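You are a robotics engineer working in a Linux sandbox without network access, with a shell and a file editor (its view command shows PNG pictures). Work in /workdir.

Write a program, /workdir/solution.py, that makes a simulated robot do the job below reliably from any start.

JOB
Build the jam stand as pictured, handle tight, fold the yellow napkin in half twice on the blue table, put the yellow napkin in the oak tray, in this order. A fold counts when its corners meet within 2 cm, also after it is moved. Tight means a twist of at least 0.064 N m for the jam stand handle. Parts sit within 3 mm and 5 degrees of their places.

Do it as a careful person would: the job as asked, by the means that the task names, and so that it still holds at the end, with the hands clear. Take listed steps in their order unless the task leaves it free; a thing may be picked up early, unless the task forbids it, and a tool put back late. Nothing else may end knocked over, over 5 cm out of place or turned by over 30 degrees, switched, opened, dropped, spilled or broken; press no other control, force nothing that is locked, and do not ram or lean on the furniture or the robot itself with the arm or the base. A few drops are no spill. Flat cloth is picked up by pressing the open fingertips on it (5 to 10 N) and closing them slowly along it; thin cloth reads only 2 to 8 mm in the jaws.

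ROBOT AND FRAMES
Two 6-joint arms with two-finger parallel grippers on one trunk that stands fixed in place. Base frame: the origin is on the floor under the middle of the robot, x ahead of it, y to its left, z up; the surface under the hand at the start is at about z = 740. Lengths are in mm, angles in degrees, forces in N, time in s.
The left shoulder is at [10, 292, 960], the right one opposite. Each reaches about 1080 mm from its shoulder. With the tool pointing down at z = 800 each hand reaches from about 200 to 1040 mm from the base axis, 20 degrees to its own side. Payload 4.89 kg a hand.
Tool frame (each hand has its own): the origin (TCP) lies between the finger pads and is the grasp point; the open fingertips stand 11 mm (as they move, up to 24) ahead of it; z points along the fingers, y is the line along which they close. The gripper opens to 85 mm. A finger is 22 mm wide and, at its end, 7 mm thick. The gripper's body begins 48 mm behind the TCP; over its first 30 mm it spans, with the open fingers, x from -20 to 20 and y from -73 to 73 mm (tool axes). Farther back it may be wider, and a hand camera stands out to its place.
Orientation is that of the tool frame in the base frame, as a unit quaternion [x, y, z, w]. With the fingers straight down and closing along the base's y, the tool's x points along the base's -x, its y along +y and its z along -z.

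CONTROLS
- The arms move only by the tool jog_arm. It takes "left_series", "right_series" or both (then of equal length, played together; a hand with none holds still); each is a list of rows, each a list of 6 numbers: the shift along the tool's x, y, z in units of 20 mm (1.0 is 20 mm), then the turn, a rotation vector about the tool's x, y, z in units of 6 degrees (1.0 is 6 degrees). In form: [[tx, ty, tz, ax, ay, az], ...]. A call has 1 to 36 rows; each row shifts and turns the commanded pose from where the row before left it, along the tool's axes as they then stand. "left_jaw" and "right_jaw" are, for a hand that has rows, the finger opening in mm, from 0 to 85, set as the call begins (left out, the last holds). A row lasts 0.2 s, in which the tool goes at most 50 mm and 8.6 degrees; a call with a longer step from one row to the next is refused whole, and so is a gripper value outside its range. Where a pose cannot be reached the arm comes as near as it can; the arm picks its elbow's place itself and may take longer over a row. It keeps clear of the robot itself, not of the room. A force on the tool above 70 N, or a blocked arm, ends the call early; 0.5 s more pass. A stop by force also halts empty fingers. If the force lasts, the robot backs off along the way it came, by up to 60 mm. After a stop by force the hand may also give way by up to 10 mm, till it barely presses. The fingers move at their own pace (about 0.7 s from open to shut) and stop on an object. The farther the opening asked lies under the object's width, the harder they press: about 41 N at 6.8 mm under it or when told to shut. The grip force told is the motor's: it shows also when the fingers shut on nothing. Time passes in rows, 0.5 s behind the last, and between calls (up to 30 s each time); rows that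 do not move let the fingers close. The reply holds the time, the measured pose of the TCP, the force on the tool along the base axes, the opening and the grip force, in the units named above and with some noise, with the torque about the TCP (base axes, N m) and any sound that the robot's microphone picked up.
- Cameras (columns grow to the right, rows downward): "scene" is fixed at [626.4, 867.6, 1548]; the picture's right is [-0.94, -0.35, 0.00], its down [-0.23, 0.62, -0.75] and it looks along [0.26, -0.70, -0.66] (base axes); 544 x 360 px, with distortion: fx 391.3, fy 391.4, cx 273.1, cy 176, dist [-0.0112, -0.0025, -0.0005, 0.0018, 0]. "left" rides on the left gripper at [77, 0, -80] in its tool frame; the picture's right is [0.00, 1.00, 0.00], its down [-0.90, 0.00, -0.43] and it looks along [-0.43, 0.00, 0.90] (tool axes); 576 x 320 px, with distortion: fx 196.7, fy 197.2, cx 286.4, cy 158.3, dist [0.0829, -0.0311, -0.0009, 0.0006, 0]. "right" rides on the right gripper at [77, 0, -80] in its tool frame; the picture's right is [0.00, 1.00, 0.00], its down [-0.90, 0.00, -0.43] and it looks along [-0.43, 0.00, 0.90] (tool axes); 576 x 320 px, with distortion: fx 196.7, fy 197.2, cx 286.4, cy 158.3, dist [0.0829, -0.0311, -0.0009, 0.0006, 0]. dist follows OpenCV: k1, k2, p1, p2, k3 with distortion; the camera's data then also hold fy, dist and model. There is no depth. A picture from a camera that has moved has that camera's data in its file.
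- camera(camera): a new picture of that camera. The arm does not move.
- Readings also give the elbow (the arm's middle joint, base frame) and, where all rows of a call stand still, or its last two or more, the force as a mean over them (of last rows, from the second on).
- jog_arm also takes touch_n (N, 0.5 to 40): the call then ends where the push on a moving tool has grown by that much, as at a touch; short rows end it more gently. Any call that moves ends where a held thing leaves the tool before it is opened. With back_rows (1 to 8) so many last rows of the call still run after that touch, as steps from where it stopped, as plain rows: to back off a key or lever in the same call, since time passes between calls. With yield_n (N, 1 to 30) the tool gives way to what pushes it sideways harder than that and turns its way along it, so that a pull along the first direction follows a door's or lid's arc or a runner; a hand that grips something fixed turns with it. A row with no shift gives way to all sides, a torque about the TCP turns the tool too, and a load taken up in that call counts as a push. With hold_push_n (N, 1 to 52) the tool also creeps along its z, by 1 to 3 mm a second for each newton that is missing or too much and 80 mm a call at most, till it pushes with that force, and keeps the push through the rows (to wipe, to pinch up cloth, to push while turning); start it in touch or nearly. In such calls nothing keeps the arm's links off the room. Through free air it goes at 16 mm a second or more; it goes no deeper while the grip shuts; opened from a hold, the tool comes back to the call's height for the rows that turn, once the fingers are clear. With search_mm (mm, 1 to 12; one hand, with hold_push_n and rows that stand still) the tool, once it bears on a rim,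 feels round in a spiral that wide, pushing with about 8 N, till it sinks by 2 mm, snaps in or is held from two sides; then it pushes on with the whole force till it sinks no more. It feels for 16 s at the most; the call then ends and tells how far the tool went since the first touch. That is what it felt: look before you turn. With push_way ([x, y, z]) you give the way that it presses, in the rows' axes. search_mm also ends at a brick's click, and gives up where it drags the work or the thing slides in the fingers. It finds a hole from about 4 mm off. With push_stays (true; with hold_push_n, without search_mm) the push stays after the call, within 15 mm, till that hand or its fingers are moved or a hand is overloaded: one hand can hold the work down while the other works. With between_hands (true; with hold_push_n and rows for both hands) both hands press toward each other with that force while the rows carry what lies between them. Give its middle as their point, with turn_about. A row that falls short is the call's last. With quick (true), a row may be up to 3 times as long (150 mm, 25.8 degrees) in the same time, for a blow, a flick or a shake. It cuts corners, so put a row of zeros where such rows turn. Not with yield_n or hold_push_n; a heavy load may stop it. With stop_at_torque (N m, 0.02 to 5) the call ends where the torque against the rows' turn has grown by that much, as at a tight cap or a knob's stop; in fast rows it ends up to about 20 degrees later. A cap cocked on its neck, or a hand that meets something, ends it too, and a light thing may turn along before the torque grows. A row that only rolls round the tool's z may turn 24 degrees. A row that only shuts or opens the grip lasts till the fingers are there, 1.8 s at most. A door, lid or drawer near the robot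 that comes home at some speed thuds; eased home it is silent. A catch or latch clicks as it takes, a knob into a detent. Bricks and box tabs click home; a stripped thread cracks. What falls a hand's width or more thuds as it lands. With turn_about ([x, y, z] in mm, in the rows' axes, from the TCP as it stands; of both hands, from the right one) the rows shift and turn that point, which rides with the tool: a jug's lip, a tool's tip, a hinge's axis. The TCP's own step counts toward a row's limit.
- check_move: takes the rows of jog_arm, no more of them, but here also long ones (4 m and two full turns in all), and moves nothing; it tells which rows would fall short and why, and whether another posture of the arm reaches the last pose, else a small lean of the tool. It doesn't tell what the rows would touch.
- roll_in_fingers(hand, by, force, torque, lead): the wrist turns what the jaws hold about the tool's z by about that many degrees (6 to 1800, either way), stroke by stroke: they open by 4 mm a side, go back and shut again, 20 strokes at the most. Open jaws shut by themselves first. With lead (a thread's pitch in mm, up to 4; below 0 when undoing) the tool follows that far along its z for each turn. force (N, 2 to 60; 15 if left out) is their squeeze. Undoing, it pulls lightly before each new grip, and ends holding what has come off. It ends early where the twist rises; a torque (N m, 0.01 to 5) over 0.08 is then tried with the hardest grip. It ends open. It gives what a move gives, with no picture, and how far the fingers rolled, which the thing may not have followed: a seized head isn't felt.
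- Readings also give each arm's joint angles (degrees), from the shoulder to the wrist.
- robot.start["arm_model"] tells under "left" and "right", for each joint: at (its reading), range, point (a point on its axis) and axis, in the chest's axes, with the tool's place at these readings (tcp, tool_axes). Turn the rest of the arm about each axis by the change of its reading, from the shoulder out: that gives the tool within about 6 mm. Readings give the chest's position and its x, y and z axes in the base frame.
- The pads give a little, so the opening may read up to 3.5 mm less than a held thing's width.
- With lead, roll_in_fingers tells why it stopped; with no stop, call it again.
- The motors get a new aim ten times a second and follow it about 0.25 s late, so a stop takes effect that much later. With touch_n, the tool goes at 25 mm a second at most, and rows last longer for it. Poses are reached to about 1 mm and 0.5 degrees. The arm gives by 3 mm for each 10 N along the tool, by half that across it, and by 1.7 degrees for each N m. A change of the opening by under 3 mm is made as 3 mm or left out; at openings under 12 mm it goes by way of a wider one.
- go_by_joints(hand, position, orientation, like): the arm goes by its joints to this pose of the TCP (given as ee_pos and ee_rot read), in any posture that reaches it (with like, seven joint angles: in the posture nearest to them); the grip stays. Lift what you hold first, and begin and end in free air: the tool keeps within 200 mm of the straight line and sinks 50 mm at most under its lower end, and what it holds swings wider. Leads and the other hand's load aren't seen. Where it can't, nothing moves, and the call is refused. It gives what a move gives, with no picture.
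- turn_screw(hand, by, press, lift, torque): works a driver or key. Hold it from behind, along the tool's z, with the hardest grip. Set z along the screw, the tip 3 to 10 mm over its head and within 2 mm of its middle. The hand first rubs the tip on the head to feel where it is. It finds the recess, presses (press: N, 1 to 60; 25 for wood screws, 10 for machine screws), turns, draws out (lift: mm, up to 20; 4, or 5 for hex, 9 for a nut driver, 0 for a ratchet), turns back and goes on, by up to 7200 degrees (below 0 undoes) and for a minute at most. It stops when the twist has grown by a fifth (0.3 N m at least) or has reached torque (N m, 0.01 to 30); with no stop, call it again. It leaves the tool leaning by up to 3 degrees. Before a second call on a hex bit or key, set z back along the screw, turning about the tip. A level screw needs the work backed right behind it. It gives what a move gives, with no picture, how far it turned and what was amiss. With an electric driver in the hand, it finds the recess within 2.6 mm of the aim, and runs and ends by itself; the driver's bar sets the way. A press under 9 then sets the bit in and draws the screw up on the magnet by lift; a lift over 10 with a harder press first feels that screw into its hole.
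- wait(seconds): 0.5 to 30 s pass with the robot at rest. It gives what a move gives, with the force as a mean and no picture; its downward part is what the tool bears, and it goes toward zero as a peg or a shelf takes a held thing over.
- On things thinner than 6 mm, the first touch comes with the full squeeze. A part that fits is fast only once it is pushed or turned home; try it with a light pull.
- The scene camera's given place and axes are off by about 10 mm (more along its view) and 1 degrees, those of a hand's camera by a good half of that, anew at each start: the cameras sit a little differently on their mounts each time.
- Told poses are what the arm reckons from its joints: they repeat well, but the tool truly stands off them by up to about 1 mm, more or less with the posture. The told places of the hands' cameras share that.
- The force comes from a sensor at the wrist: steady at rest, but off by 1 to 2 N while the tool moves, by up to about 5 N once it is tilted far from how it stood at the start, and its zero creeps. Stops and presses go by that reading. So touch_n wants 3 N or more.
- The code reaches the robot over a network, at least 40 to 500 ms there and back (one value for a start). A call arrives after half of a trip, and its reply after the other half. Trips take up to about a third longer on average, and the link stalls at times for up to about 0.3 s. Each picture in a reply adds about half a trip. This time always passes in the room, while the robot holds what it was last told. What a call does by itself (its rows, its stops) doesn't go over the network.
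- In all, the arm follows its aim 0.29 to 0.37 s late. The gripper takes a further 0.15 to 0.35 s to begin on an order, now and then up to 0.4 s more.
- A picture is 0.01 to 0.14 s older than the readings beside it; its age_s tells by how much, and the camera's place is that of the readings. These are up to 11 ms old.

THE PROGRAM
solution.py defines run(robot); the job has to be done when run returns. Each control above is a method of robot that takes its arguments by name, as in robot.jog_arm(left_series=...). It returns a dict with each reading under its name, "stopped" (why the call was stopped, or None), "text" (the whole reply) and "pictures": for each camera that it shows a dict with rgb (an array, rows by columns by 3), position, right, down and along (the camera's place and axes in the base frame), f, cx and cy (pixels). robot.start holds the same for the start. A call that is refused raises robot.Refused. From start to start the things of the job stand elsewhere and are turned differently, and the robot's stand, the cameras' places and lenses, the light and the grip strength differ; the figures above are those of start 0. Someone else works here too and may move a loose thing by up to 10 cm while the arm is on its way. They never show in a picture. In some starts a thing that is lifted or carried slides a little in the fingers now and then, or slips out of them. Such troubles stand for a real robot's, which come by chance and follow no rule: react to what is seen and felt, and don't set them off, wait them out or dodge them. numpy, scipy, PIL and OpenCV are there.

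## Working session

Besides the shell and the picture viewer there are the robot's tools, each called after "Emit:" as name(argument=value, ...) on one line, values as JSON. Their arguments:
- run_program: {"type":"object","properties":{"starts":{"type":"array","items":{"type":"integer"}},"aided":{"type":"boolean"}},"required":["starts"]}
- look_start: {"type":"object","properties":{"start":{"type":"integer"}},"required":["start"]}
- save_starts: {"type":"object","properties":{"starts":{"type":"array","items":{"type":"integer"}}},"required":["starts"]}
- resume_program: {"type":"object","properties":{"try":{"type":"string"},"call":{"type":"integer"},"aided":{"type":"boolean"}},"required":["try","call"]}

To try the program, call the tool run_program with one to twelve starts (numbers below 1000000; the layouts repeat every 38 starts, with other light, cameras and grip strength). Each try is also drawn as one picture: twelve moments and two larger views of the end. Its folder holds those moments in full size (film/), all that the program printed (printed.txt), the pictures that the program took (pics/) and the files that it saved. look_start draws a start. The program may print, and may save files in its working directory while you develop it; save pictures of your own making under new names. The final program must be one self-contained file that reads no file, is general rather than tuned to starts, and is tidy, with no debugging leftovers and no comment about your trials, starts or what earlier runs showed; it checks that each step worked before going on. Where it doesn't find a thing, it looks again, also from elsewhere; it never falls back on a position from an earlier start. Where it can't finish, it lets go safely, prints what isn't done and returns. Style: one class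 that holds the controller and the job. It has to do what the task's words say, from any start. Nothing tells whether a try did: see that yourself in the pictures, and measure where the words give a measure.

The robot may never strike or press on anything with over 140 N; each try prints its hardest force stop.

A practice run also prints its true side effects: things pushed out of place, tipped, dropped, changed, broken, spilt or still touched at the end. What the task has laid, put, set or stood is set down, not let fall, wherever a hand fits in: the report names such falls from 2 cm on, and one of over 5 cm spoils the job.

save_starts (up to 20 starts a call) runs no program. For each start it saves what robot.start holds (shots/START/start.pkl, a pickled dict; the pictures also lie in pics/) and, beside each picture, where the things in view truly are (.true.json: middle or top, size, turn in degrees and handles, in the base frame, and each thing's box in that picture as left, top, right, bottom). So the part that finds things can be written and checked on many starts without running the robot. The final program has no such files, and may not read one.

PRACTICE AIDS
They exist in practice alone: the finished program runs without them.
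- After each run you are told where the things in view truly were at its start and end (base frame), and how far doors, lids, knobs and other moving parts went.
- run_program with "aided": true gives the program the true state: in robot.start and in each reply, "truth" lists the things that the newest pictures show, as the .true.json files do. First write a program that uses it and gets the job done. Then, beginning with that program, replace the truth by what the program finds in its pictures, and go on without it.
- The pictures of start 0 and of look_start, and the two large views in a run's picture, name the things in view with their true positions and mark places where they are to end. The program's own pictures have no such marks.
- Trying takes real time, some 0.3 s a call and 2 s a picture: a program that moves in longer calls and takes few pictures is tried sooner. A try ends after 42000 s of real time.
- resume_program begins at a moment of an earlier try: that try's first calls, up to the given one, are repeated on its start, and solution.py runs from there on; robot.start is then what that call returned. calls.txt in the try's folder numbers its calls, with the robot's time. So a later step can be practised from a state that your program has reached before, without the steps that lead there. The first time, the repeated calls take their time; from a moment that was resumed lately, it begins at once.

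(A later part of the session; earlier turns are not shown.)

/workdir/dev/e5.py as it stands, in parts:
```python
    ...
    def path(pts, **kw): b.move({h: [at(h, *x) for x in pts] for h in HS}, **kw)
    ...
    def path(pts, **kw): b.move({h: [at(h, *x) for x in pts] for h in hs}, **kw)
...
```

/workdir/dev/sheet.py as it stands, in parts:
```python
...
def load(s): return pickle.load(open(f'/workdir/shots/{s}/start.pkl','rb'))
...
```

View /workdir/view/a.png

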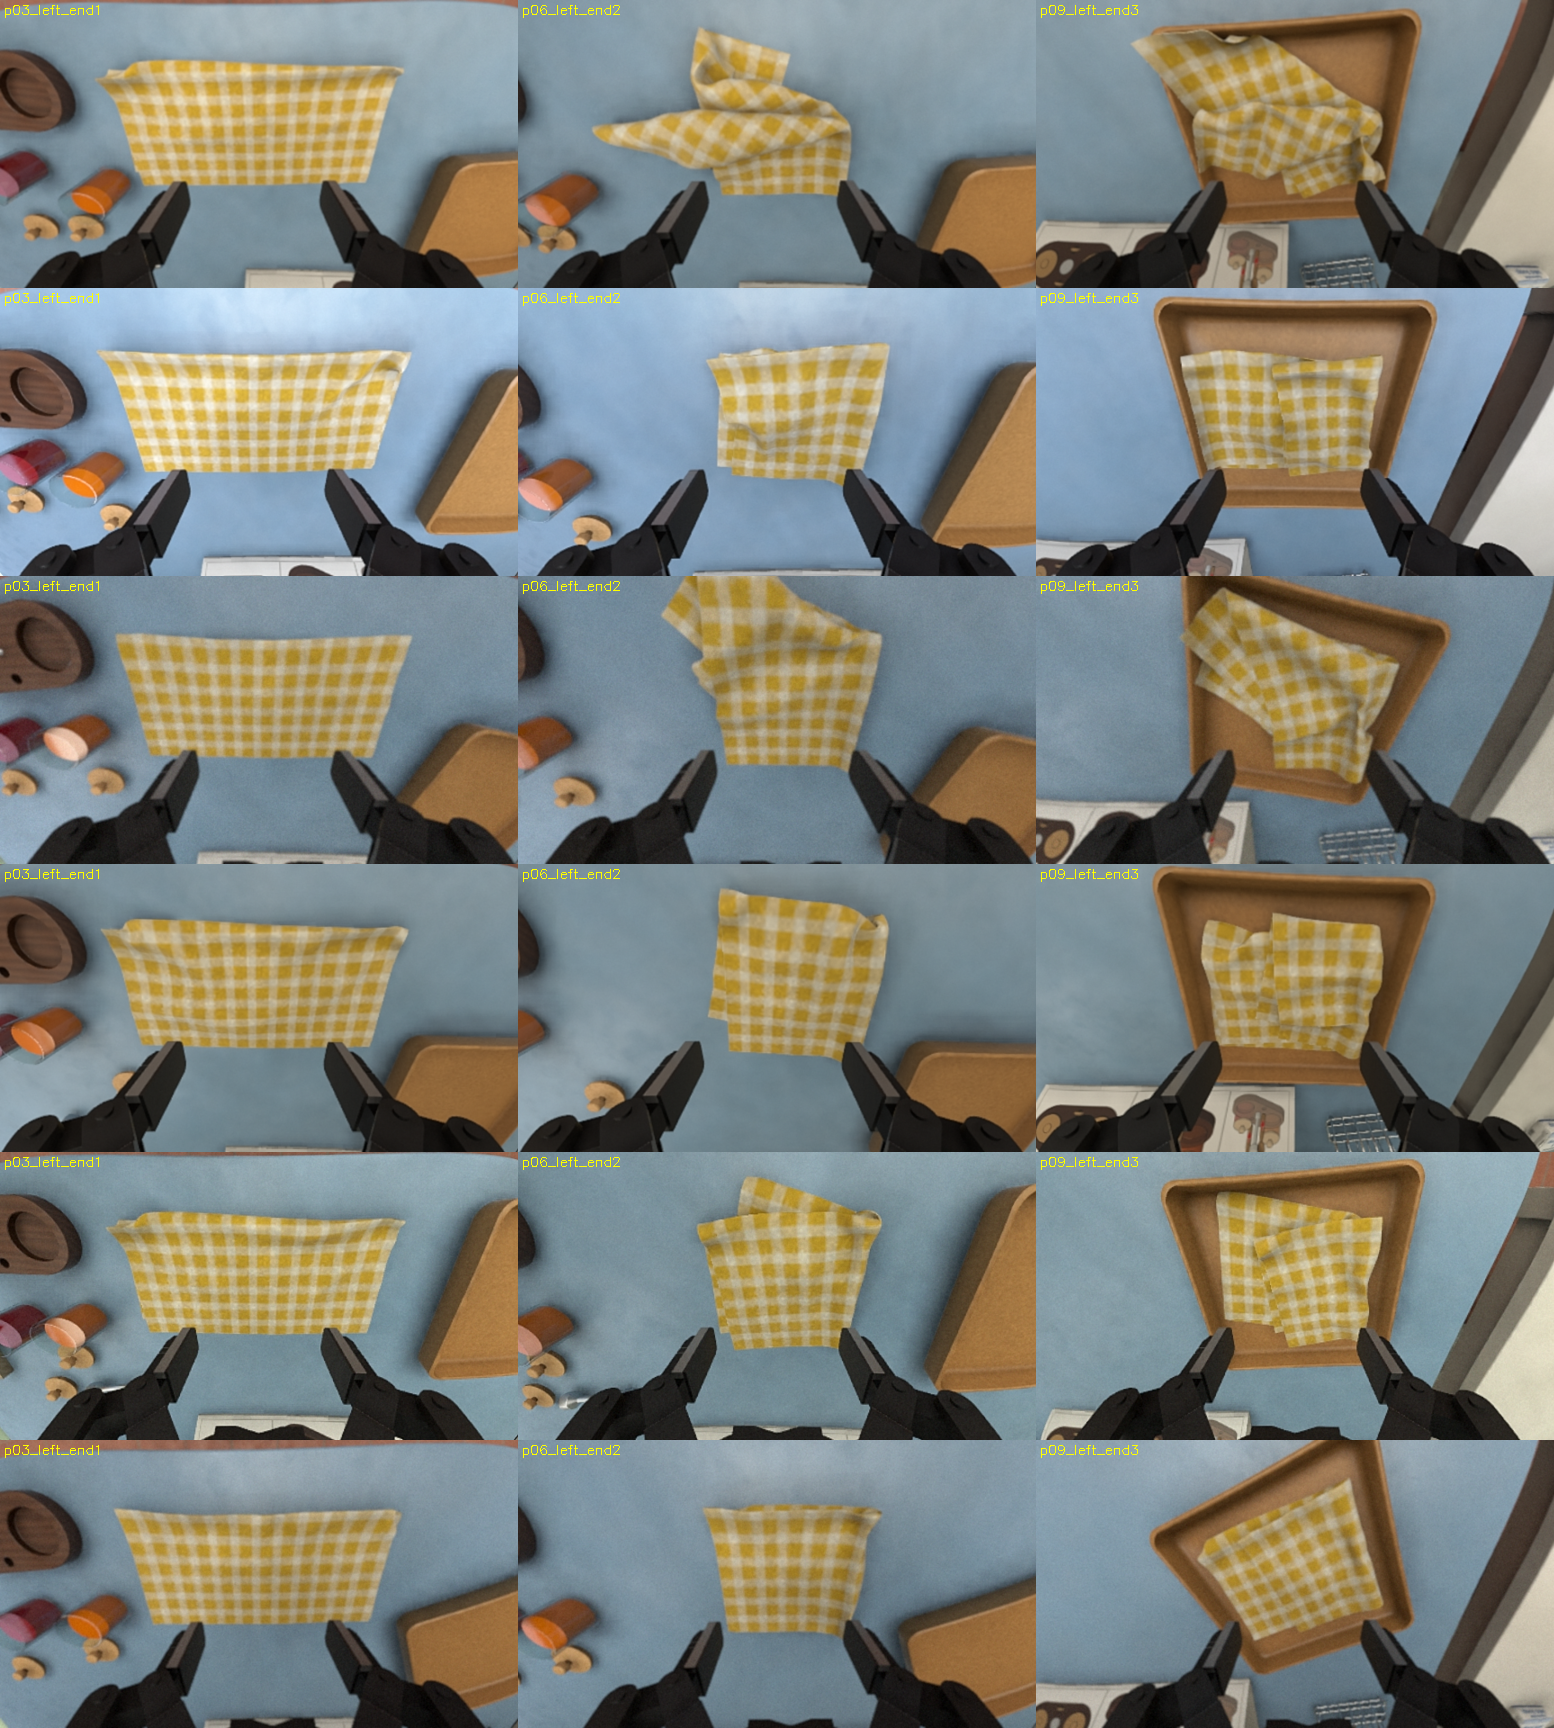

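```bash
cd /workdir; ls; cat dev/base.py; cat dev/e5.py
```

```text
dev
pics
runs
shots
solution.py
start0
view
import numpy as np, cv2, pickle
from scipy.spatial.transform import Rotation as Rot
DOWN = np.diag([-1.0, 1.0, -1.0]); UP = np.array([0, 0, 1.])
def rz(a): return Rot.from_euler('z', a, degrees=True).as_matrix()
def ry(a): return Rot.from_euler('y', a, degrees=True).as_matrix()
def rx(a): return Rot.from_euler('x', a, degrees=True).as_matrix()
def rv(v, a): return Rot.from_rotvec(np.array(v, float)/np.linalg.norm(v)*a, degrees=True).as_matrix()
np.set_printoptions(precision=1, suppress=True, linewidth=200)
LOG = open('log.txt', 'w', buffering=1)
def log(*a): print(*a, file=LOG)
class B:
    def __init__(s, robot):
        s.r = robot; s.last = robot.start; s.got = robot.start; s.n = 0
        s.cmd = {h: s.aim(h) for h in ('left', 'right')}
    def pose(s, h):
        return np.array(s.last[h+'_ee_pos'], float), Rot.from_quat(s.last[h+'_ee_rot']).as_matrix()
    def aim(s, h):
        p, R = s.pose(h); f = R.T @ np.array(s.last[h+'_force'])
        if np.linalg.norm(f) < 3: f = f*0
        return p - R @ (f*[.15, .15, .3]), R
    def move(s, ways, jaw=None, step=40., turn=8., hold=0, tag='', **kw):
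        hs = list(ways); cur = {h: s.cmd[h] for h in hs}; rows = {h: [] for h in hs}
        for k in range(len(ways[hs[0]])):
            n = 1; seg = {}
            for h in hs:
                p, R = cur[h]; q, Q = ways[h][k]; q = np.array(q, float); Q = R if Q is None else Q
                w = Rot.from_matrix(R.T @ Q).as_rotvec(degrees=True); seg[h] = (q-p, w); cur[h] = (q, Q, R)
                n = max(n, int(np.ceil(max(np.linalg.norm(q-p)/step, np.linalg.norm(w)/turn) - 1e-6)))
            for h in hs:
                d, w = seg[h]; R = cur[h][2]; dR = Rot.from_rotvec(w/n, degrees=True).as_matrix(); cur[h] = cur[h][:2]
                for i in range(n):
                    rows[h].append([float(v) for v in np.r_[R.T@d/n/20, w/n/6]]); R = R@dR
        for h in hs: rows[h] += [[0.]*6]*hold
        for i in range(0, len(rows[hs[0]]), 36):
            a = {h+'_series': rows[h][i:i+36] for h in hs}
            if jaw is not None:
                for h in hs: a[h+'_jaw'] = jaw[h] if isinstance(jaw, dict) else jaw
            s.last = s.r.jog_arm(**a, **kw)
            if s.last['stopped']: break
        for h in hs:
            p, R = s.aim(h); err = p - cur[h][0]; ang = np.degrees(Rot.from_matrix(R @ cur[h][1].T).magnitude())
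            bad = s.last['stopped'] or 'hold_push_n' in kw or np.linalg.norm(err) > 3 or ang > 2
            s.cmd[h] = (p, R if ang > 1.5 else cur[h][1]) if bad else cur[h]
            s.say(h, '%s err %s %.1f' % (tag, err, ang))
        return s.last
    def go(s, h, p, R=None, **kw): return s.move({h: [(p, R)]}, **kw)
    def still(s, hs, n=3, **kw):
        hs = [hs] if isinstance(hs, str) else hs
        return s.move({h: [s.cmd[h]] for h in hs}, hold=n-1, **kw)
    def say(s, h, t=''):
        l = s.last
        log(h[0].upper(), t, 't', l['time_s'], l[h+'_ee_pos'], 'F', l.get(h+'_mean force', l[h+'_force']), 'T', l[h+'_torque'], 'w', l[h+'_width'], l[h+'_gripper_force'], (l['stopped'] or '').replace('\n', ' ')[:70], s.extra())
    def extra(s):
        return [x for x in s.last['text'].split('\n') if not x.startswith(('left_', 'right_', 'chest', 'time_s', 'left joints', 'right joints', 'stopped'))] or ''
    def snap(s, c, name=''):
        got = s.r.camera(camera=c); s.n += 1; s.got = got
        d = dict(got['pictures'][c]); d['reply'] = {k: v for k, v in s.last.items() if k != 'pictures'}
        d['truth'] = got.get('truth')
        pickle.dump(d, open('p%02d_%s_%s.pkl' % (s.n, c, name), 'wb'))
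        return d
    def thing(s, name): return [t for t in s.got.get('truth') or [] if t['name'] == name]
    def nap(s):
        for t in s.thing('yellow napkin'):
            log('NAP', t['own_corners'], t['top_z'], t['lies_open']); return np.array(t['own_corners'])
def tipz(w): return np.interp(w, [0, 20, 40, 60, 85], [24.5, 24, 22.5, 19, 11])
STARTS = {(554.7, 82.4): 0, (542.6, 140.2): 1, (706.5, 256.8): 2, (622.7, 186.1): 3, (577.7, 197.0): 4, (536.0, 163.5): 5, (610.4, 135.9): 6, (587.1, 142.1): 7, (551.0, 103.2): 8, (616.3, 210.7): 9, (545.3, 130.1): 10, (642.8, 183.2): 11, (550.8, 105.9): 12, (551.9, 98.2): 13, (540.4, 145.5): 14, (533.1, 172.2): 15, (674.0, 182.8): 16, (553.6, 86.8): 17, (615.3, 127.4): 18, (647.2, 140.7): 19, (551.6, 102.4): 20, (662.3, 221.1): 21, (554.8, 79.8): 22, (601.2, 160.9): 23, (542.6, 141.5): 24, (542.2, 142.6): 25, (537.6, 158.5): 26, (651.0, 225.2): 27, (591.9, 147.5): 28, (540.2, 149.1): 29, (531.4, 178.0): 30, (625.5, 185.0): 31, (606.2, 134.3): 32, (537.1, 162.5): 33, (639.0, 101.0): 34, (551.9, 95.0): 35, (580.5, 181.2): 36, (668.8, 233.5): 37, (535.7, 165.2): 38, (548.6, 116.7): 39}
def which(robot):
    p = robot.start['left_ee_pos']; return STARTS[min(STARTS, key=lambda k: abs(k[0]-p[0]) + abs(k[1]-p[1]))]
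def run(robot):
    b = B(robot); HS = ['left', 'right']; SG = {'left': 1, 'right': -1}
    var = which(robot)
    A, Bc, C, D = b.nap().astype(float)
    ex = (D-A+C-Bc); ex /= np.linalg.norm(ex); ey = np.cross(UP, ex); yaw = np.degrees(np.arctan2(ex[1], ex[0]))
    W1, t1, two, W2, F2, t2, mode = [(40, 45, 0, 40, 7, 45, 'drag'), (40, 0, 0, 60, 10, 0, 'lift'), (30, 45, 1, 40, 7, 0, 'drag'), (50, 45, 1, 60, 10, 0, 'lift'),
          (40, 45, 1, 50, 7, 0, 'drag'), (40, 25, 1, 40, 10, 0, 'lift')][var]
    log('VAR', var, W1, t1, two, W2, F2, t2, mode)
    def tcp(pt, R, w): return pt - R @ np.array([-11*np.clip(R[2, 0]*6, -1, 1), 0, tipz(w)]), R
    def pinch(P, R, W, F):
        hs = list(P)
        b.move({h: [tcp(P[h] + 110*UP, R[h], W), tcp(P[h] + 14*UP, R[h], W)] for h in hs}, jaw=W)
        for h in hs: b.move({h: [tcp(P[h] - 6*UP, R[h], W)]}, step=3, touch_n=4, tag='touch')
        b.still(hs, 2, hold_push_n=F, tag='press')
        b.still(hs, 4, jaw=0, hold_push_n=F, tag='pinch')
    # fold 1
    mid = (A+Bc+C+D)/4; half = np.linalg.norm(A+D-Bc-C)/4 - 16; L = np.linalg.norm(D+C-A-Bc)/4
    R0 = {h: rz(SG[h]*90) @ DOWN for h in HS}
    b.move({h: [(np.array([780, SG[h]*250, 950]), R0[h])] for h in HS})
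    pinch({h: mid + SG[h]*half*ey for h in HS}, {h: rz(yaw) @ R0[h] for h in HS}, W1, 7)
    b.snap('left', 'shut'); b.nap()
    def at(h, c, z, a, t): return tcp(np.r_[c[:2], 741 + z] + SG[h]*half*rz(a)[:, 1], rz(a) @ ry(-t) @ R0[h], 0)
    def path(pts, **kw): b.move({h: [at(h, *x) for x in pts] for h in HS}, **kw)
    path([(mid, 20, yaw, 0), (mid, L + 15, yaw, 0), ([885, 25], L + 15, 0, 0)], step=20, hold=3)
    b.snap('scene', 'hang'); b.nap()
    path([([835, 25], L - 25, 0, t1*.2), ([730, 25], 50, 0, t1*.8), ([675, 25], 12, 0, t1)], step=20)
    b.still(HS, 3, jaw=25)
    b.move({h: [(b.cmd[h][0] - 25*b.cmd[h][1][:, 2] + 10*UP, None), (b.cmd[h][0] + 170*UP, None)] for h in HS}, step=25)
    b.move({'left': [([730, 25, 900], DOWN)], 'right': [([600, -300, 1000], DOWN)]}, jaw=85)
    b.snap('left', 'end1'); A, Bc, C, D = b.nap().astype(float)
    # fold 2
    far = (A+Bc+C+D)/4; far[2] = 742; ey = (A+D-Bc-C)*[1, 1, 0]; L2 = np.linalg.norm(ey)/4; ey /= 4*L2; ex = np.cross(ey, UP); yaw = np.degrees(np.arctan2(ex[1], ex[0]))
    wid = far[0] - 672
    if two:
        off = {'left': -16, 'right': -wid + 18}; R0 = {'left': rz(180) @ DOWN, 'right': ry(-25) @ DOWN}
        b.move({'left': [([780, 150, 920], rz(-100) @ DOWN), (far + [-16, 0, 150], R0['left'])]})
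    else:
        off = {'left': -wid/2}; R0 = {'left': DOWN}
    hs = list(off)
    pinch({h: far + off[h]*ex for h in hs}, {h: rz(yaw) @ R0[h] for h in hs}, W2, F2)
    b.snap('left', 'shut2'); b.nap()
    def at(h, y, z, t): return tcp(np.r_[far[:2], 742 + z] + off[h]*ex + y*ey, rz(yaw) @ rx(-t) @ R0[h], 0)
    def path(pts, **kw): b.move({h: [at(h, *x) for x in pts] for h in hs}, **kw)
    path([(0, 20, 0), (0, L2 + 15, 0), (-75, L2 + 15, 0)], step=20, hold=3)
    b.snap('scene', 'hang2'); b.nap()
    path([(-25, L2 - 25, t2*.2), (80, 50, t2*.8), (130, 12, t2)], step=20)
    b.still(hs, 3, jaw=25)
    b.move({h: [(b.cmd[h][0] - 25*b.cmd[h][1][:, 2] + 10*UP, None), (b.cmd[h][0] + 150*UP, None)] for h in hs}, step=25)
    b.go('right', [600, -300, 1000], DOWN)
    b.move({'left': [([740, 80, 900], rz(-100*two) @ DOWN), ([740, 70, 870], DOWN)]}, jaw=85)
    b.snap('left', 'end2'); b.nap()
    # tray
    tray = b.thing('napkin tray')[0]; tc = np.array(tray['top']); ta = (tray['yaw'] + 45) % 90 - 45
    P = far - wid/2*ex + 105*ey
    pinch({'left': P}, {'left': rz(yaw) @ DOWN}, 50, 9)
    b.snap('left', 'shut3'); b.nap()
    R = rz(ta) @ DOWN; d = rz(ta)[:, 1]
    if mode == 'drag': way = [tcp(P + 20*UP, rz(yaw) @ DOWN, 0), tcp(P + 70*UP + 20*ey, rz(yaw) @ DOWN, 0), tcp(tc - 100*d + 70*UP, R, 0)]; way2 = [tcp(tc + 50*d + 60*UP, R, 0), tcp(tc + 85*d + 10*UP, R, 0)]
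    else: way = [tcp(P + 20*UP, rz(yaw) @ DOWN, 0), tcp(P + 215*UP - 100*ey, rz(yaw) @ DOWN, 0), tcp(tc - 90*d + 215*UP, R, 0)]; way2 = [tcp(tc - 90*d + 170*UP, R, 0), tcp(tc - 50*d + 140*UP, R, 0), tcp(tc + 45*d + 45*UP, R, 0), tcp(tc + 85*d + 10*UP, R, 0)]
    b.move({'left': way}, step=20); b.snap('scene', 'hang3'); b.nap()
    b.move({'left': way2}, step=20)
    b.still('left', 3, jaw=30)
    b.move({'left': [(b.cmd['left'][0] + 100*UP, None), (tc + [-20, 0, 150], DOWN)]}, jaw=30)
    b.still('left', 3, jaw=85)
    b.snap('left', 'end3'); b.nap()
```

```bash
cd /workdir; cat dev/kin.py dev/mont.py dev/sheet.py; ls runs; ls runs/008_start5; cat runs/008_start5/log.txt | head -80
```

```text
import numpy as np
from scipy.spatial.transform import Rotation as Rot
def rodr(a, t):
    K = np.array([[0,-a[2],a[1]],[a[2],0,-a[0]],[-a[1],a[0],0]]); return np.eye(3)+np.sin(t)*K+(1-np.cos(t))*K@K
class Arm:
    def __init__(s, start, h):
        m = start['arm_model'][h]; k=[0,1,3,4,5,6]
        c = np.array(start['chest position']); A=np.array(start['chest axes']).T
        s.q0=np.array(m['at'])[k]; s.lim=np.array(m['range'])[k]
        s.pt=np.array(m['point'])[k]@A.T+c; s.ax=np.array(m['axis'])[k]@A.T; s.ax/=np.linalg.norm(s.ax,axis=1)[:,None]
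        s.tcp=A@np.array(m['tcp'])+c; s.R=A@np.array(m['tool_axes']).T
    def fk(s,q):
        R=np.eye(3); t=np.zeros(3); P=[];A=[]
        for i in range(6):
            P.append(R@s.pt[i]+t); A.append(R@s.ax[i])
            r=rodr(s.ax[i],np.radians(q[i]-s.q0[i])); t=t+R@(s.pt[i]-r@s.pt[i]); R=R@r
        return R@s.tcp+t,R@s.R,np.array(P),np.array(A)
    def ik(s,p,R,q=None,it=40):
        q=(s.q0 if q is None else q).copy()
        for _ in range(it):
            x,Q,P,A=s.fk(q); e=np.r_[(p-x)/200,Rot.from_matrix(R@Q.T).as_rotvec()]
            if np.abs(e).max()<1e-3: return q,True
            J=np.vstack([np.cross(A,x-P).T/200,A.T]); d=J.T@np.linalg.solve(J@J.T+1e-3*np.eye(6),e)
            q+=np.degrees(d*min(1,0.4/np.abs(d).max())); q[2]=max(q[2],2)
        return q,False
import sys, pickle, numpy as np, cv2
from PIL import Image
def rd(f):
    if f.endswith('.pkl'): return pickle.load(open(f,'rb'))['rgb']
    return np.array(Image.open(f).convert('RGB'))
def mont(ims, out, cols=2, scale=1.5, labels=None):
    ims=[cv2.resize(np.ascontiguousarray(i),None,fx=scale,fy=scale,interpolation=cv2.INTER_CUBIC) if scale!=1 else i.copy() for i in ims]
    H=max(i.shape[0] for i in ims); W=max(i.shape[1] for i in ims)
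    rows=-(-len(ims)//cols); c=np.zeros((rows*H,cols*W,3),np.uint8)
    for k,i in enumerate(ims):
        if i.ndim==2: i=np.dstack([i]*3)
        if labels: i=np.ascontiguousarray(i); cv2.putText(i,labels[k],(3,14),0,0.45,(255,255,0),1)
        c[k//cols*H:k//cols*H+i.shape[0],k%cols*W:k%cols*W+i.shape[1]]=i
    Image.fromarray(c).save(out)
if __name__=='__main__':
    out,cols,scale=sys.argv[1],int(sys.argv[2]),float(sys.argv[3])
    mont([rd(f) for f in sys.argv[4:]],out,cols,scale,[f.split('/')[-1][:-4] for f in sys.argv[4:]])
import pickle, numpy as np, cv2, sys
from PIL import Image
def load(s): return pickle.load(open(f'/workdir/shots/{s}/start.pkl','rb'))
if __name__=='__main__':
    for k in range(5):
        ims=[]
        for s in range(k*9,min(k*9+9,40)):
            im=load(s)['pictures']['scene']['rgb'].copy()
            cv2.putText(im,str(s),(5,25),0,0.9,(255,0,0),2); ims.append(im)
        while len(ims)<9: ims.append(np.zeros_like(ims[0]))
        Image.fromarray(np.vstack([np.hstack(ims[i*3:i*3+3]) for i in range(3)])).save(f'/workdir/view/sheet{k}.png')
003_start0
004_start0
005_start0
006_start0
006_start1
006_start2
006_start3
007_start0
007_start1
007_start2
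007_start3
007_start4
007_start5
007_start6
007_start7
008_start0
008_start1
008_start2
008_start3
008_start4
008_start5
calls.txt
film
film.png
log.txt
p01_left_shut.pkl
p02_scene_hang.pkl
p03_left_end1.pkl
p04_left_shut2.pkl
p05_scene_hang2.pkl
p06_left_end2.pkl
p07_left_shut3.pkl
p08_scene_hang3.pkl
p09_left_end3.pkl
pics
printed.txt
solution.py
NAP [[637.0, 177.0, 741.0], [679.0, -172.0, 741.0], [1034.0, -129.0, 741.0], [991.0, 221.0, 741.0]] 751.0 0.99
VAR 5 40 25 1 40 10 0 lift
L  err [-0.8  0.  -0.2] 0.3 t 3.3 [779.2, 250.0, 949.8] F [-0.4, -0.2, 0.1] T [0.01, -0.08, 0.01] w 85.3 0.1  
R  err [-0.4  0.4 -0.3] 0.4 t 3.3 [779.6, -249.6, 949.7] F [-0.2, 0.4, 1.1] T [-0.04, -0.05, -0.01] w 85.3 0.0  
L  err [0.2 0.  0.5] 0.3 t 5.9 [816.0, 183.1, 778.0] F [0.1, -0.5, 0.7] T [0.06, 0.02, -0.01] w 40.5 0.0  
R  err [ 0.4  1.  -0.1] 0.2 t 5.9 [855.1, -133.6, 777.4] F [0.2, 0.0, 0.2] T [0.01, 0.01, -0.02] w 40.5 0.1  
L touch err [ 0.2 -0.4  6.3] 0.3 t 8.3 [816.0, 182.7, 763.8] F [-0.1, -0.1, 1.6] T [0.01, -0.01, -0.01] w 40.5 0.0 stopped in row 7 (left hand): the force on the tool changed by as much 
R touch err [0.5 1.1 7.1] 0.2 t 10.7 [855.2, -133.5, 764.6] F [0.6, 0.4, 0.9] T [-0.06, 0.11, -0.01] w 40.5 0.1 stopped in row 7 (right hand): the force on the tool changed by as muc 
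L press err [ 0.5 -0.1 -3. ] 0.2 t 12.3 [816.2, 182.6, 763.5] F [-1.27, 0.31, 5.84] T [0.06, 0.01, -0.02] w 40.8 1.2  
R press err [ 0.2  0.1 -2.9] 0.2 t 12.3 [855.3, -133.4, 764.3] F [-0.28, 0.03, 5.6] T [-0.04, 0.13, -0.01] w 40.8 1.3  
L pinch err [-0.4 -0.1  2.8] 0.3 t 16.4 [816.2, 182.5, 765.2] F [-0.63, 0.43, 6.55] T [-0.01, -0.02, -0.01] w 2.0 35.9  
R pinch err [ 0.1 -0.1  1.9] 0.2 t 16.4 [855.3, -133.5, 766.1] F [-1.12, -0.64, 7.2] T [-0.01, 0.1, -0.02] w 2.0 35.6  
NAP [[655.0, 185.0, 741.0], [697.0, -171.0, 741.0], [1017.0, -136.0, 741.0], [974.0, 221.0, 741.0]] 764.0 0.91
L  err [-0.3  0.5 -2.3] 0.3 t 21.9 [884.7, 185.5, 956.8] F [0.07, -0.14, 0.15] T [-0.01, 0.06, -0.01] w 1.7 36.1  
R  err [-0.1  0.  -1.3] 0.3 t 21.9 [884.9, -135.0, 957.8] F [-0.57, -0.21, 0.39] T [0.06, -0.11, 0.0] w 2.0 35.4  
NAP [[859.0, 206.0, 772.0], [876.0, -148.0, 769.0], [890.0, -155.0, 769.0], [890.0, 203.0, 770.0]] 947.0 0.11
L  err [ 0.2  0.7 -0.6] 0.1 t 27.0 [664.8, 185.7, 774.6] F [-0.2, 0.0, 0.8] T [-0.02, 0.05, -0.05] w 1.7 36.3  
R  err [-0.8  0.1 -0.3] 0.3 t 27.0 [663.8, -134.9, 774.9] F [0.7, -0.2, -0.5] T [0.04, 0.08, 0.03] w 2.0 35.6  
L  err [ 0.1  0.8 -0.7] 0.3 t 29.4 [664.7, 185.8, 774.5] F [-0.56, -0.1, 0.55] T [-0.02, -0.06, -0.05] w 24.8 0.1  
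R  err [-0.8 -0.1 -0.5] 0.3 t 29.4 [663.8, -135.1, 774.7] F [0.77, 0.04, -0.42] T [0.03, 0.06, 0.02] w 24.8 0.1  
L  err [ 0.1  0.5 -1. ] 0.3 t 32.1 [664.7, 185.5, 944.2] F [-0.5, -0.2, 0.1] T [0.03, -0.05, -0.06] w 24.8 0.0  
R  err [ 0.2  0.2 -0.3] 0.3 t 32.1 [664.8, -134.8, 944.9] F [-0.1, -0.3, -0.7] T [0.07, -0.1, 0.02] w 24.8 0.0  
L  err [-0.4  0.8 -1. ] 0.3 t 35.7 [729.6, 25.8, 899.0] F [-0.4, 0.4, 0.3] T [-0.07, -0.05, 0.01] w 85.3 0.1  
R  err [0.  0.4 0.3] 0.3 t 35.7 [600.0, -299.6, 1000.3] F [0.0, 0.2, 0.4] T [-0.03, 0.01, -0.02] w 85.3 0.1  
NAP [[833.0, 206.0, 741.0], [832.0, -152.0, 741.0], [837.0, -156.0, 742.0], [838.0, 203.0, 742.0]] 756.0 0.51
L  err [-0.2 -0.4 -1.7] 0.3 t 42.1 [818.8, 24.9, 890.3] F [-0.5, 0.2, 0.0] T [-0.02, -0.05, -0.02] w 85.3 0.0  
L  err [-0.3 -0.1 -1.4] 0.1 t 45.7 [818.7, 25.2, 777.1] F [0.0, -0.1, 0.3] T [-0.01, -0.03, 0.01] w 40.1 0.1  
R  err [ 0.5  0.6 -0.5] 0.4 t 45.7 [691.0, 26.3, 780.5] F [0.2, -0.6, -0.2] T [0.09, 0.01, 0.05] w 40.5 0.1  
L touch err [-0.3 -0.3  5.8] 0.0 t 48.2 [818.7, 25.0, 764.3] F [0.3, 0.2, 1.5] T [-0.01, 0.06, -0.01] w 40.1 0.3 stopped in row 7 (left hand): the force on the tool changed by as much 
R touch err [0.4 0.8 5.9] 0.3 t 50.7 [690.9, 26.5, 766.9] F [0.6, -0.9, 1.3] T [0.11, 0.09, 0.06] w 40.5 0.1 stopped in row 7 (right hand): the force on the tool changed by as muc 
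L press err [ 0.5 -0.5 -4. ] 0.2 t 52.3 [818.8, 24.7, 763.8] F [-1.76, 0.78, 7.68] T [0.03, 0.06, 0.02] w 40.5 1.1  
R press err [ 3.   0.4 -3.7] 0.5 t 52.3 [692.9, 26.7, 766.3] F [-1.06, -0.86, 7.21] T [-0.17, 0.17, -0.01] w 40.8 1.7  
L pinch err [0.4 0.1 2.6] 0.3 t 59.0 [819.6, 24.4, 765.7] F [-0.29, -1.38, 9.87] T [-0.05, -0.01, -0.01] w 2.4 35.3  
R pinch err [0.1 0.1 1.5] 0.4 t 59.0 [693.5, 26.6, 767.7] F [1.04, -2.09, 11.07] T [0.06, -0.05, 0.03] w 3.7 15.1  
NAP [[841.0, 187.0, 741.0], [838.0, -136.0, 741.0], [844.0, -138.0, 742.0], [847.0, 183.0, 742.0]] 763.0 0.46
L  err [-1.2  0.9 -3.9] 0.1 t 64.6 [817.6, -48.8, 956.9] F [-1.36, 0.07, 0.17] T [0.0, 0.05, -0.01] w 2.4 35.7  
R  err [ 0.2 -0.7 -3.7] 0.2 t 64.6 [689.6, -50.0, 959.4] F [0.58, -0.52, 0.06] T [0.11, -0.07, 0.05] w 2.7 12.8  
NAP [[825.0, -66.0, 768.0], [832.0, -67.0, 769.0], [846.0, -71.0, 778.0], [835.0, -33.0, 780.0]] 951.0 0.09
L  err [-0.1 -0.5  0.7] 0.0 t 69.7 [819.3, 154.8, 779.2] F [-2.1, -0.3, 0.4] T [0.02, 0.09, -0.01] w 2.4 35.8  
R  err [ 0.2 -0.2  0.2] 0.2 t 69.7 [690.2, 155.5, 781.1] F [1.7, -0.6, -0.9] T [0.09, -0.23, 0.05] w 2.7 13.3  
L  err [ 0.  -0.6  0.8] 0.0 t 72.0 [819.4, 154.7, 779.3] F [-0.43, -0.43, 0.37] T [0.07, -0.02, 0.0] w 25.2 0.0  
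R  err [ 0.  -0.1  0. ] 0.2 t 72.0 [690.0, 155.6, 780.9] F [-0.16, -0.12, -0.39] T [0.02, -0.08, 0.01] w 24.8 0.1  
L  err [-0.1 -0.7  0.9] 0.0 t 74.6 [819.3, 154.6, 929.4] F [0.2, 0.4, -0.2] T [-0.07, 0.04, -0.05] w 25.2 0.1  
R  err [ 0.3 -0.8 -0.1] 0.2 t 74.6 [690.3, 154.9, 930.8] F [0.2, -0.3, -0.6] T [0.05, -0.03, 0.0] w 24.8 0.0  
R  err [-1.4  0.4  0.4] 0.3 t 78.2 [598.6, -299.6, 1000.4] F [-0.2, 0.3, 0.4] T [-0.06, -0.03, -0.02] w 24.8 0.0  
L  err [ 0.  -0.8  0.4] 0.3 t 84.2 [740.0, 69.2, 870.4] F [-0.5, 0.3, 0.2] T [-0.05, -0.06, -0.01] w 85.3 0.0  
NAP [[830.0, 3.0, 741.0], [835.0, -7.0, 741.0], [843.0, -9.0, 741.0], [840.0, 28.0, 741.0]] 775.0 0.27
L  err [-0.3 -0.8  1. ] 0.4 t 87.1 [753.5, 129.7, 777.8] F [-0.2, -0.1, 0.2] T [0.01, -0.02, -0.01] w 50.3 0.1  
L touch err [-0.2 -1.2  6.8] 0.3 t 89.5 [753.6, 129.3, 763.5] F [-0.2, -0.3, 1.8] T [0.06, 0.02, -0.03] w 50.3 0.2 stopped in row 7 (left hand): the force on the tool changed by as much 
L press err [ 0.5 -0.2 -2.8] 0.3 t 91.0 [753.8, 129.1, 763.0] F [-1.29, 0.28, 5.89] T [0.01, 0.07, -0.02] w 50.7 1.1  
L pinch err [ 1.3 -0.2  2.8] 0.2 t 94.8 [755.3, 128.9, 766.4] F [-0.51, 0.03, 9.19] T [-0.03, 0.0, -0.01] w 11.6 35.2  
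NAP [[831.0, 15.0, 741.0], [836.0, 6.0, 741.0], [843.0, 8.0, 742.0], [840.0, 32.0, 741.0]] 776.0 0.23
L  err [-1.2  1.1 -1.9] 0.3 t 102.8 [925.4, 324.9, 982.6] F [-0.1, 0.0, -0.1] T [0.01, -0.02, -0.01] w 11.6 35.2  
NAP [[1010.0, 317.0, 778.0], [996.0, 346.0, 835.0], [1009.0, 329.0, 837.0], [1004.0, 325.0, 775.0]] 974.0 0.09
L  err [-1.7  0.  -2. ] 0.3 t 107.9 [853.7, 483.7, 777.5] F [-0.2, -0.5, 0.7] T [0.06, -0.04, -0.01] w 11.6 34.8  
L  err [-1.8  0.  -2. ] 0.3 t 110.1 [853.6, 483.7, 777.5] F [-0.29, -0.33, 0.44] T [0.08, -0.06, -0.01] w 30.3 0.0  
L  err [-1.4  0.6 -2. ] 0.3 t 112.4 [868.6, 406.6, 893.0] F [-0.2, -0.5, 0.1] T [0.04, -0.01, -0.03] w 30.3 0.0  
L  err [-1.4  0.7 -2. ] 0.3 t 115.0 [868.6, 406.7, 893.0] F [-0.33, -0.04, 0.14] T [-0.02, -0.04, -0.02] w 84.7 0.0  
NAP [[1002.0, 335.0, 750.0], [981.0, 407.0, 747.0], [989.0, 412.0, 747.0], [999.0, 340.0, 746.0]] 771.0 0.3
```

View /workdir/start0/pics/000_scene.png

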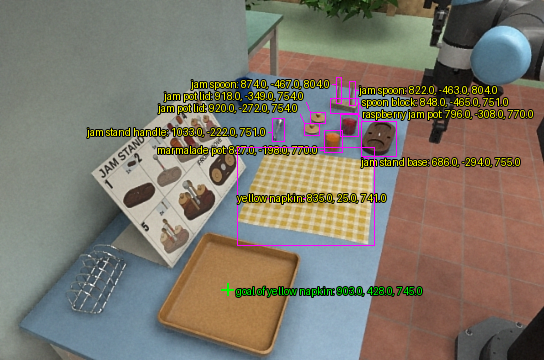

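```bash
cd /workdir; ls runs/004_start0 runs/003_start0 runs/005_start0; python3 -c "
import json
for s in (0,):
    d=json.load(open(f'shots/{s}/pics/000_scene.true.json')) if __import__('os').path.exists(f'shots/{s}/pics/000_scene.true.json') else None
    print(json.dumps(d)[:5000])
"; ls shots/0 shots/0/pics
```

```text
runs/003_start0:
calls.txt
film
film.png
p01_left_card.pkl
pics
printed.txt
solution.py

runs/004_start0:
calls.txt
film
film.png
p01_left_card.pkl
p02_left_card.pkl
p03_left_card.pkl
p04_left_card.pkl
p05_left_card.pkl
p06_left_card.pkl
p07_scene_.pkl
p08_right_base.pkl
p09_right_base.pkl
p10_right_pots.pkl
p11_right_lids.pkl
p12_right_handle.pkl
p13_right_spoons.pkl
p14_right_spoons.pkl
p15_right_spoons.pkl
pics
printed.txt
solution.py

runs/005_start0:
calls.txt
film
film.png
p01_left_above.pkl
p02_left_touch.pkl
p03_left_shut.pkl
p04_right_shut.pkl
p05_left_up.pkl
p06_right_up.pkl
p07_left_up.pkl
p08_right_up.pkl
p09_left_down.pkl
p10_right_down.pkl
p11_left_off.pkl
p12_right_off.pkl
pics
printed.txt
solution.py
{"time_s": 0.0, "things": [{"name": "jam stand base", "centre": [686.0, -294.0, 755.0], "size": [186.0, 94.0, 31.0], "yaw": -94.0, "tilt": 0, "foot_top_z": [740.0, 771.0], "box": [361, 121, 396, 156]}, {"name": "marmalade pot", "centre": [827.0, -198.0, 770.0], "size": [56.0, 56.0, 60.0], "yaw": -97.0, "tilt": 0, "foot_top_z": [740.0, 800.0], "box": [324, 130, 342, 152]}, {"name": "jam pot lid", "centre": [920.0, -272.0, 754.0], "size": [56.0, 56.0, 29.0], "yaw": -82.0, "tilt": 0, "foot_top_z": [740.0, 769.0], "box": [304, 123, 319, 135]}, {"name": "raspberry jam pot", "centre": [796.0, -308.0, 770.0], "size": [56.0, 56.0, 60.0], "yaw": -99.0, "tilt": 0, "foot_top_z": [740.0, 800.0], "box": [340, 114, 358, 136]}, {"name": "jam pot lid", "centre":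 [918.0, -349.0, 754.0], "size": [56.0, 56.0, 29.0], "yaw": -91.0, "tilt": 0, "foot_top_z": [740.0, 769.0], "box": [310, 112, 325, 123]}, {"name": "jam spoon", "centre": [822.0, -463.0, 804.0], "size": [25.0, 12.0, 116.0], "yaw": -94.0, "tilt": 0, "foot_top_z": [746.0, 862.0], "box": [349, 81, 355, 105]}, {"name": "jam spoon", "centre": [874.0, -467.0, 804.0], "size": [25.0, 12.0, 116.0], "yaw": -94.0, "tilt": 0, "foot_top_z": [746.0, 862.0], "box": [336, 77, 341, 103]}, {"name": "jam stand handle", "centre": [1033.0, -222.0, 751.0], "size": [28.0, 28.0, 116.0], "yaw": -166.0, "tilt": 87, "foot_top_z": [728.0, 774.0], "box": [272, 118, 284, 141]}, {"name": "yellow napkin", "centre": [835.0, 25.0, 741.0], "corners": [[991.0, 221.0, 741.0], [637.0, 177.0, 741.0], [679.0, -172.0, 741.0], [1034.0, -129.0, 741.0]], "top_z": 751.0, "own_corners": [[637.0, 177.0, 741.0], [679.0, -172.0, 741.0], [1034.0, -129.0, 741.0], [991.0, 221.0, 741.0]], "lies_open": 0.99, "box": [237, 147, 374, 245]}, {"name": "blue table", "top": [960.0, 20.0, 740.0], "size": [1290.0, 710.0], "yaw": -90.0}, {"name": "napkin tray", "top": [903.0, 428.0, 745.0], "size": [240.0, 240.0], "yaw": -87.0}, {"name": "spoon block", "centre": [848.0, -465.0, 751.0], "size": [40.0, 100.0, 22.0], "yaw": -94.0, "tilt": 0, "foot_top_z": [740.0, 762.0], "box": [330, 98, 358, 113]}]}
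shots/0:
pics
start.pkl

shots/0/pics:
000_left.json
000_left.png
000_left.true.json
000_right.json
000_right.png
000_right.true.json
000_scene.json
000_scene.png
000_scene.true.json
```

```bash
cd /workdir; python3 dev/mont.py view/a.png 2 1.6 runs/004_start0/p0[89]*.pkl runs/004_start0/p1[0-5]*.pkl; python3 dev/mont.py view/b.png 2 1.6 runs/004_start0/p0[1-6]*.pkl
```

```text
(no output)
```

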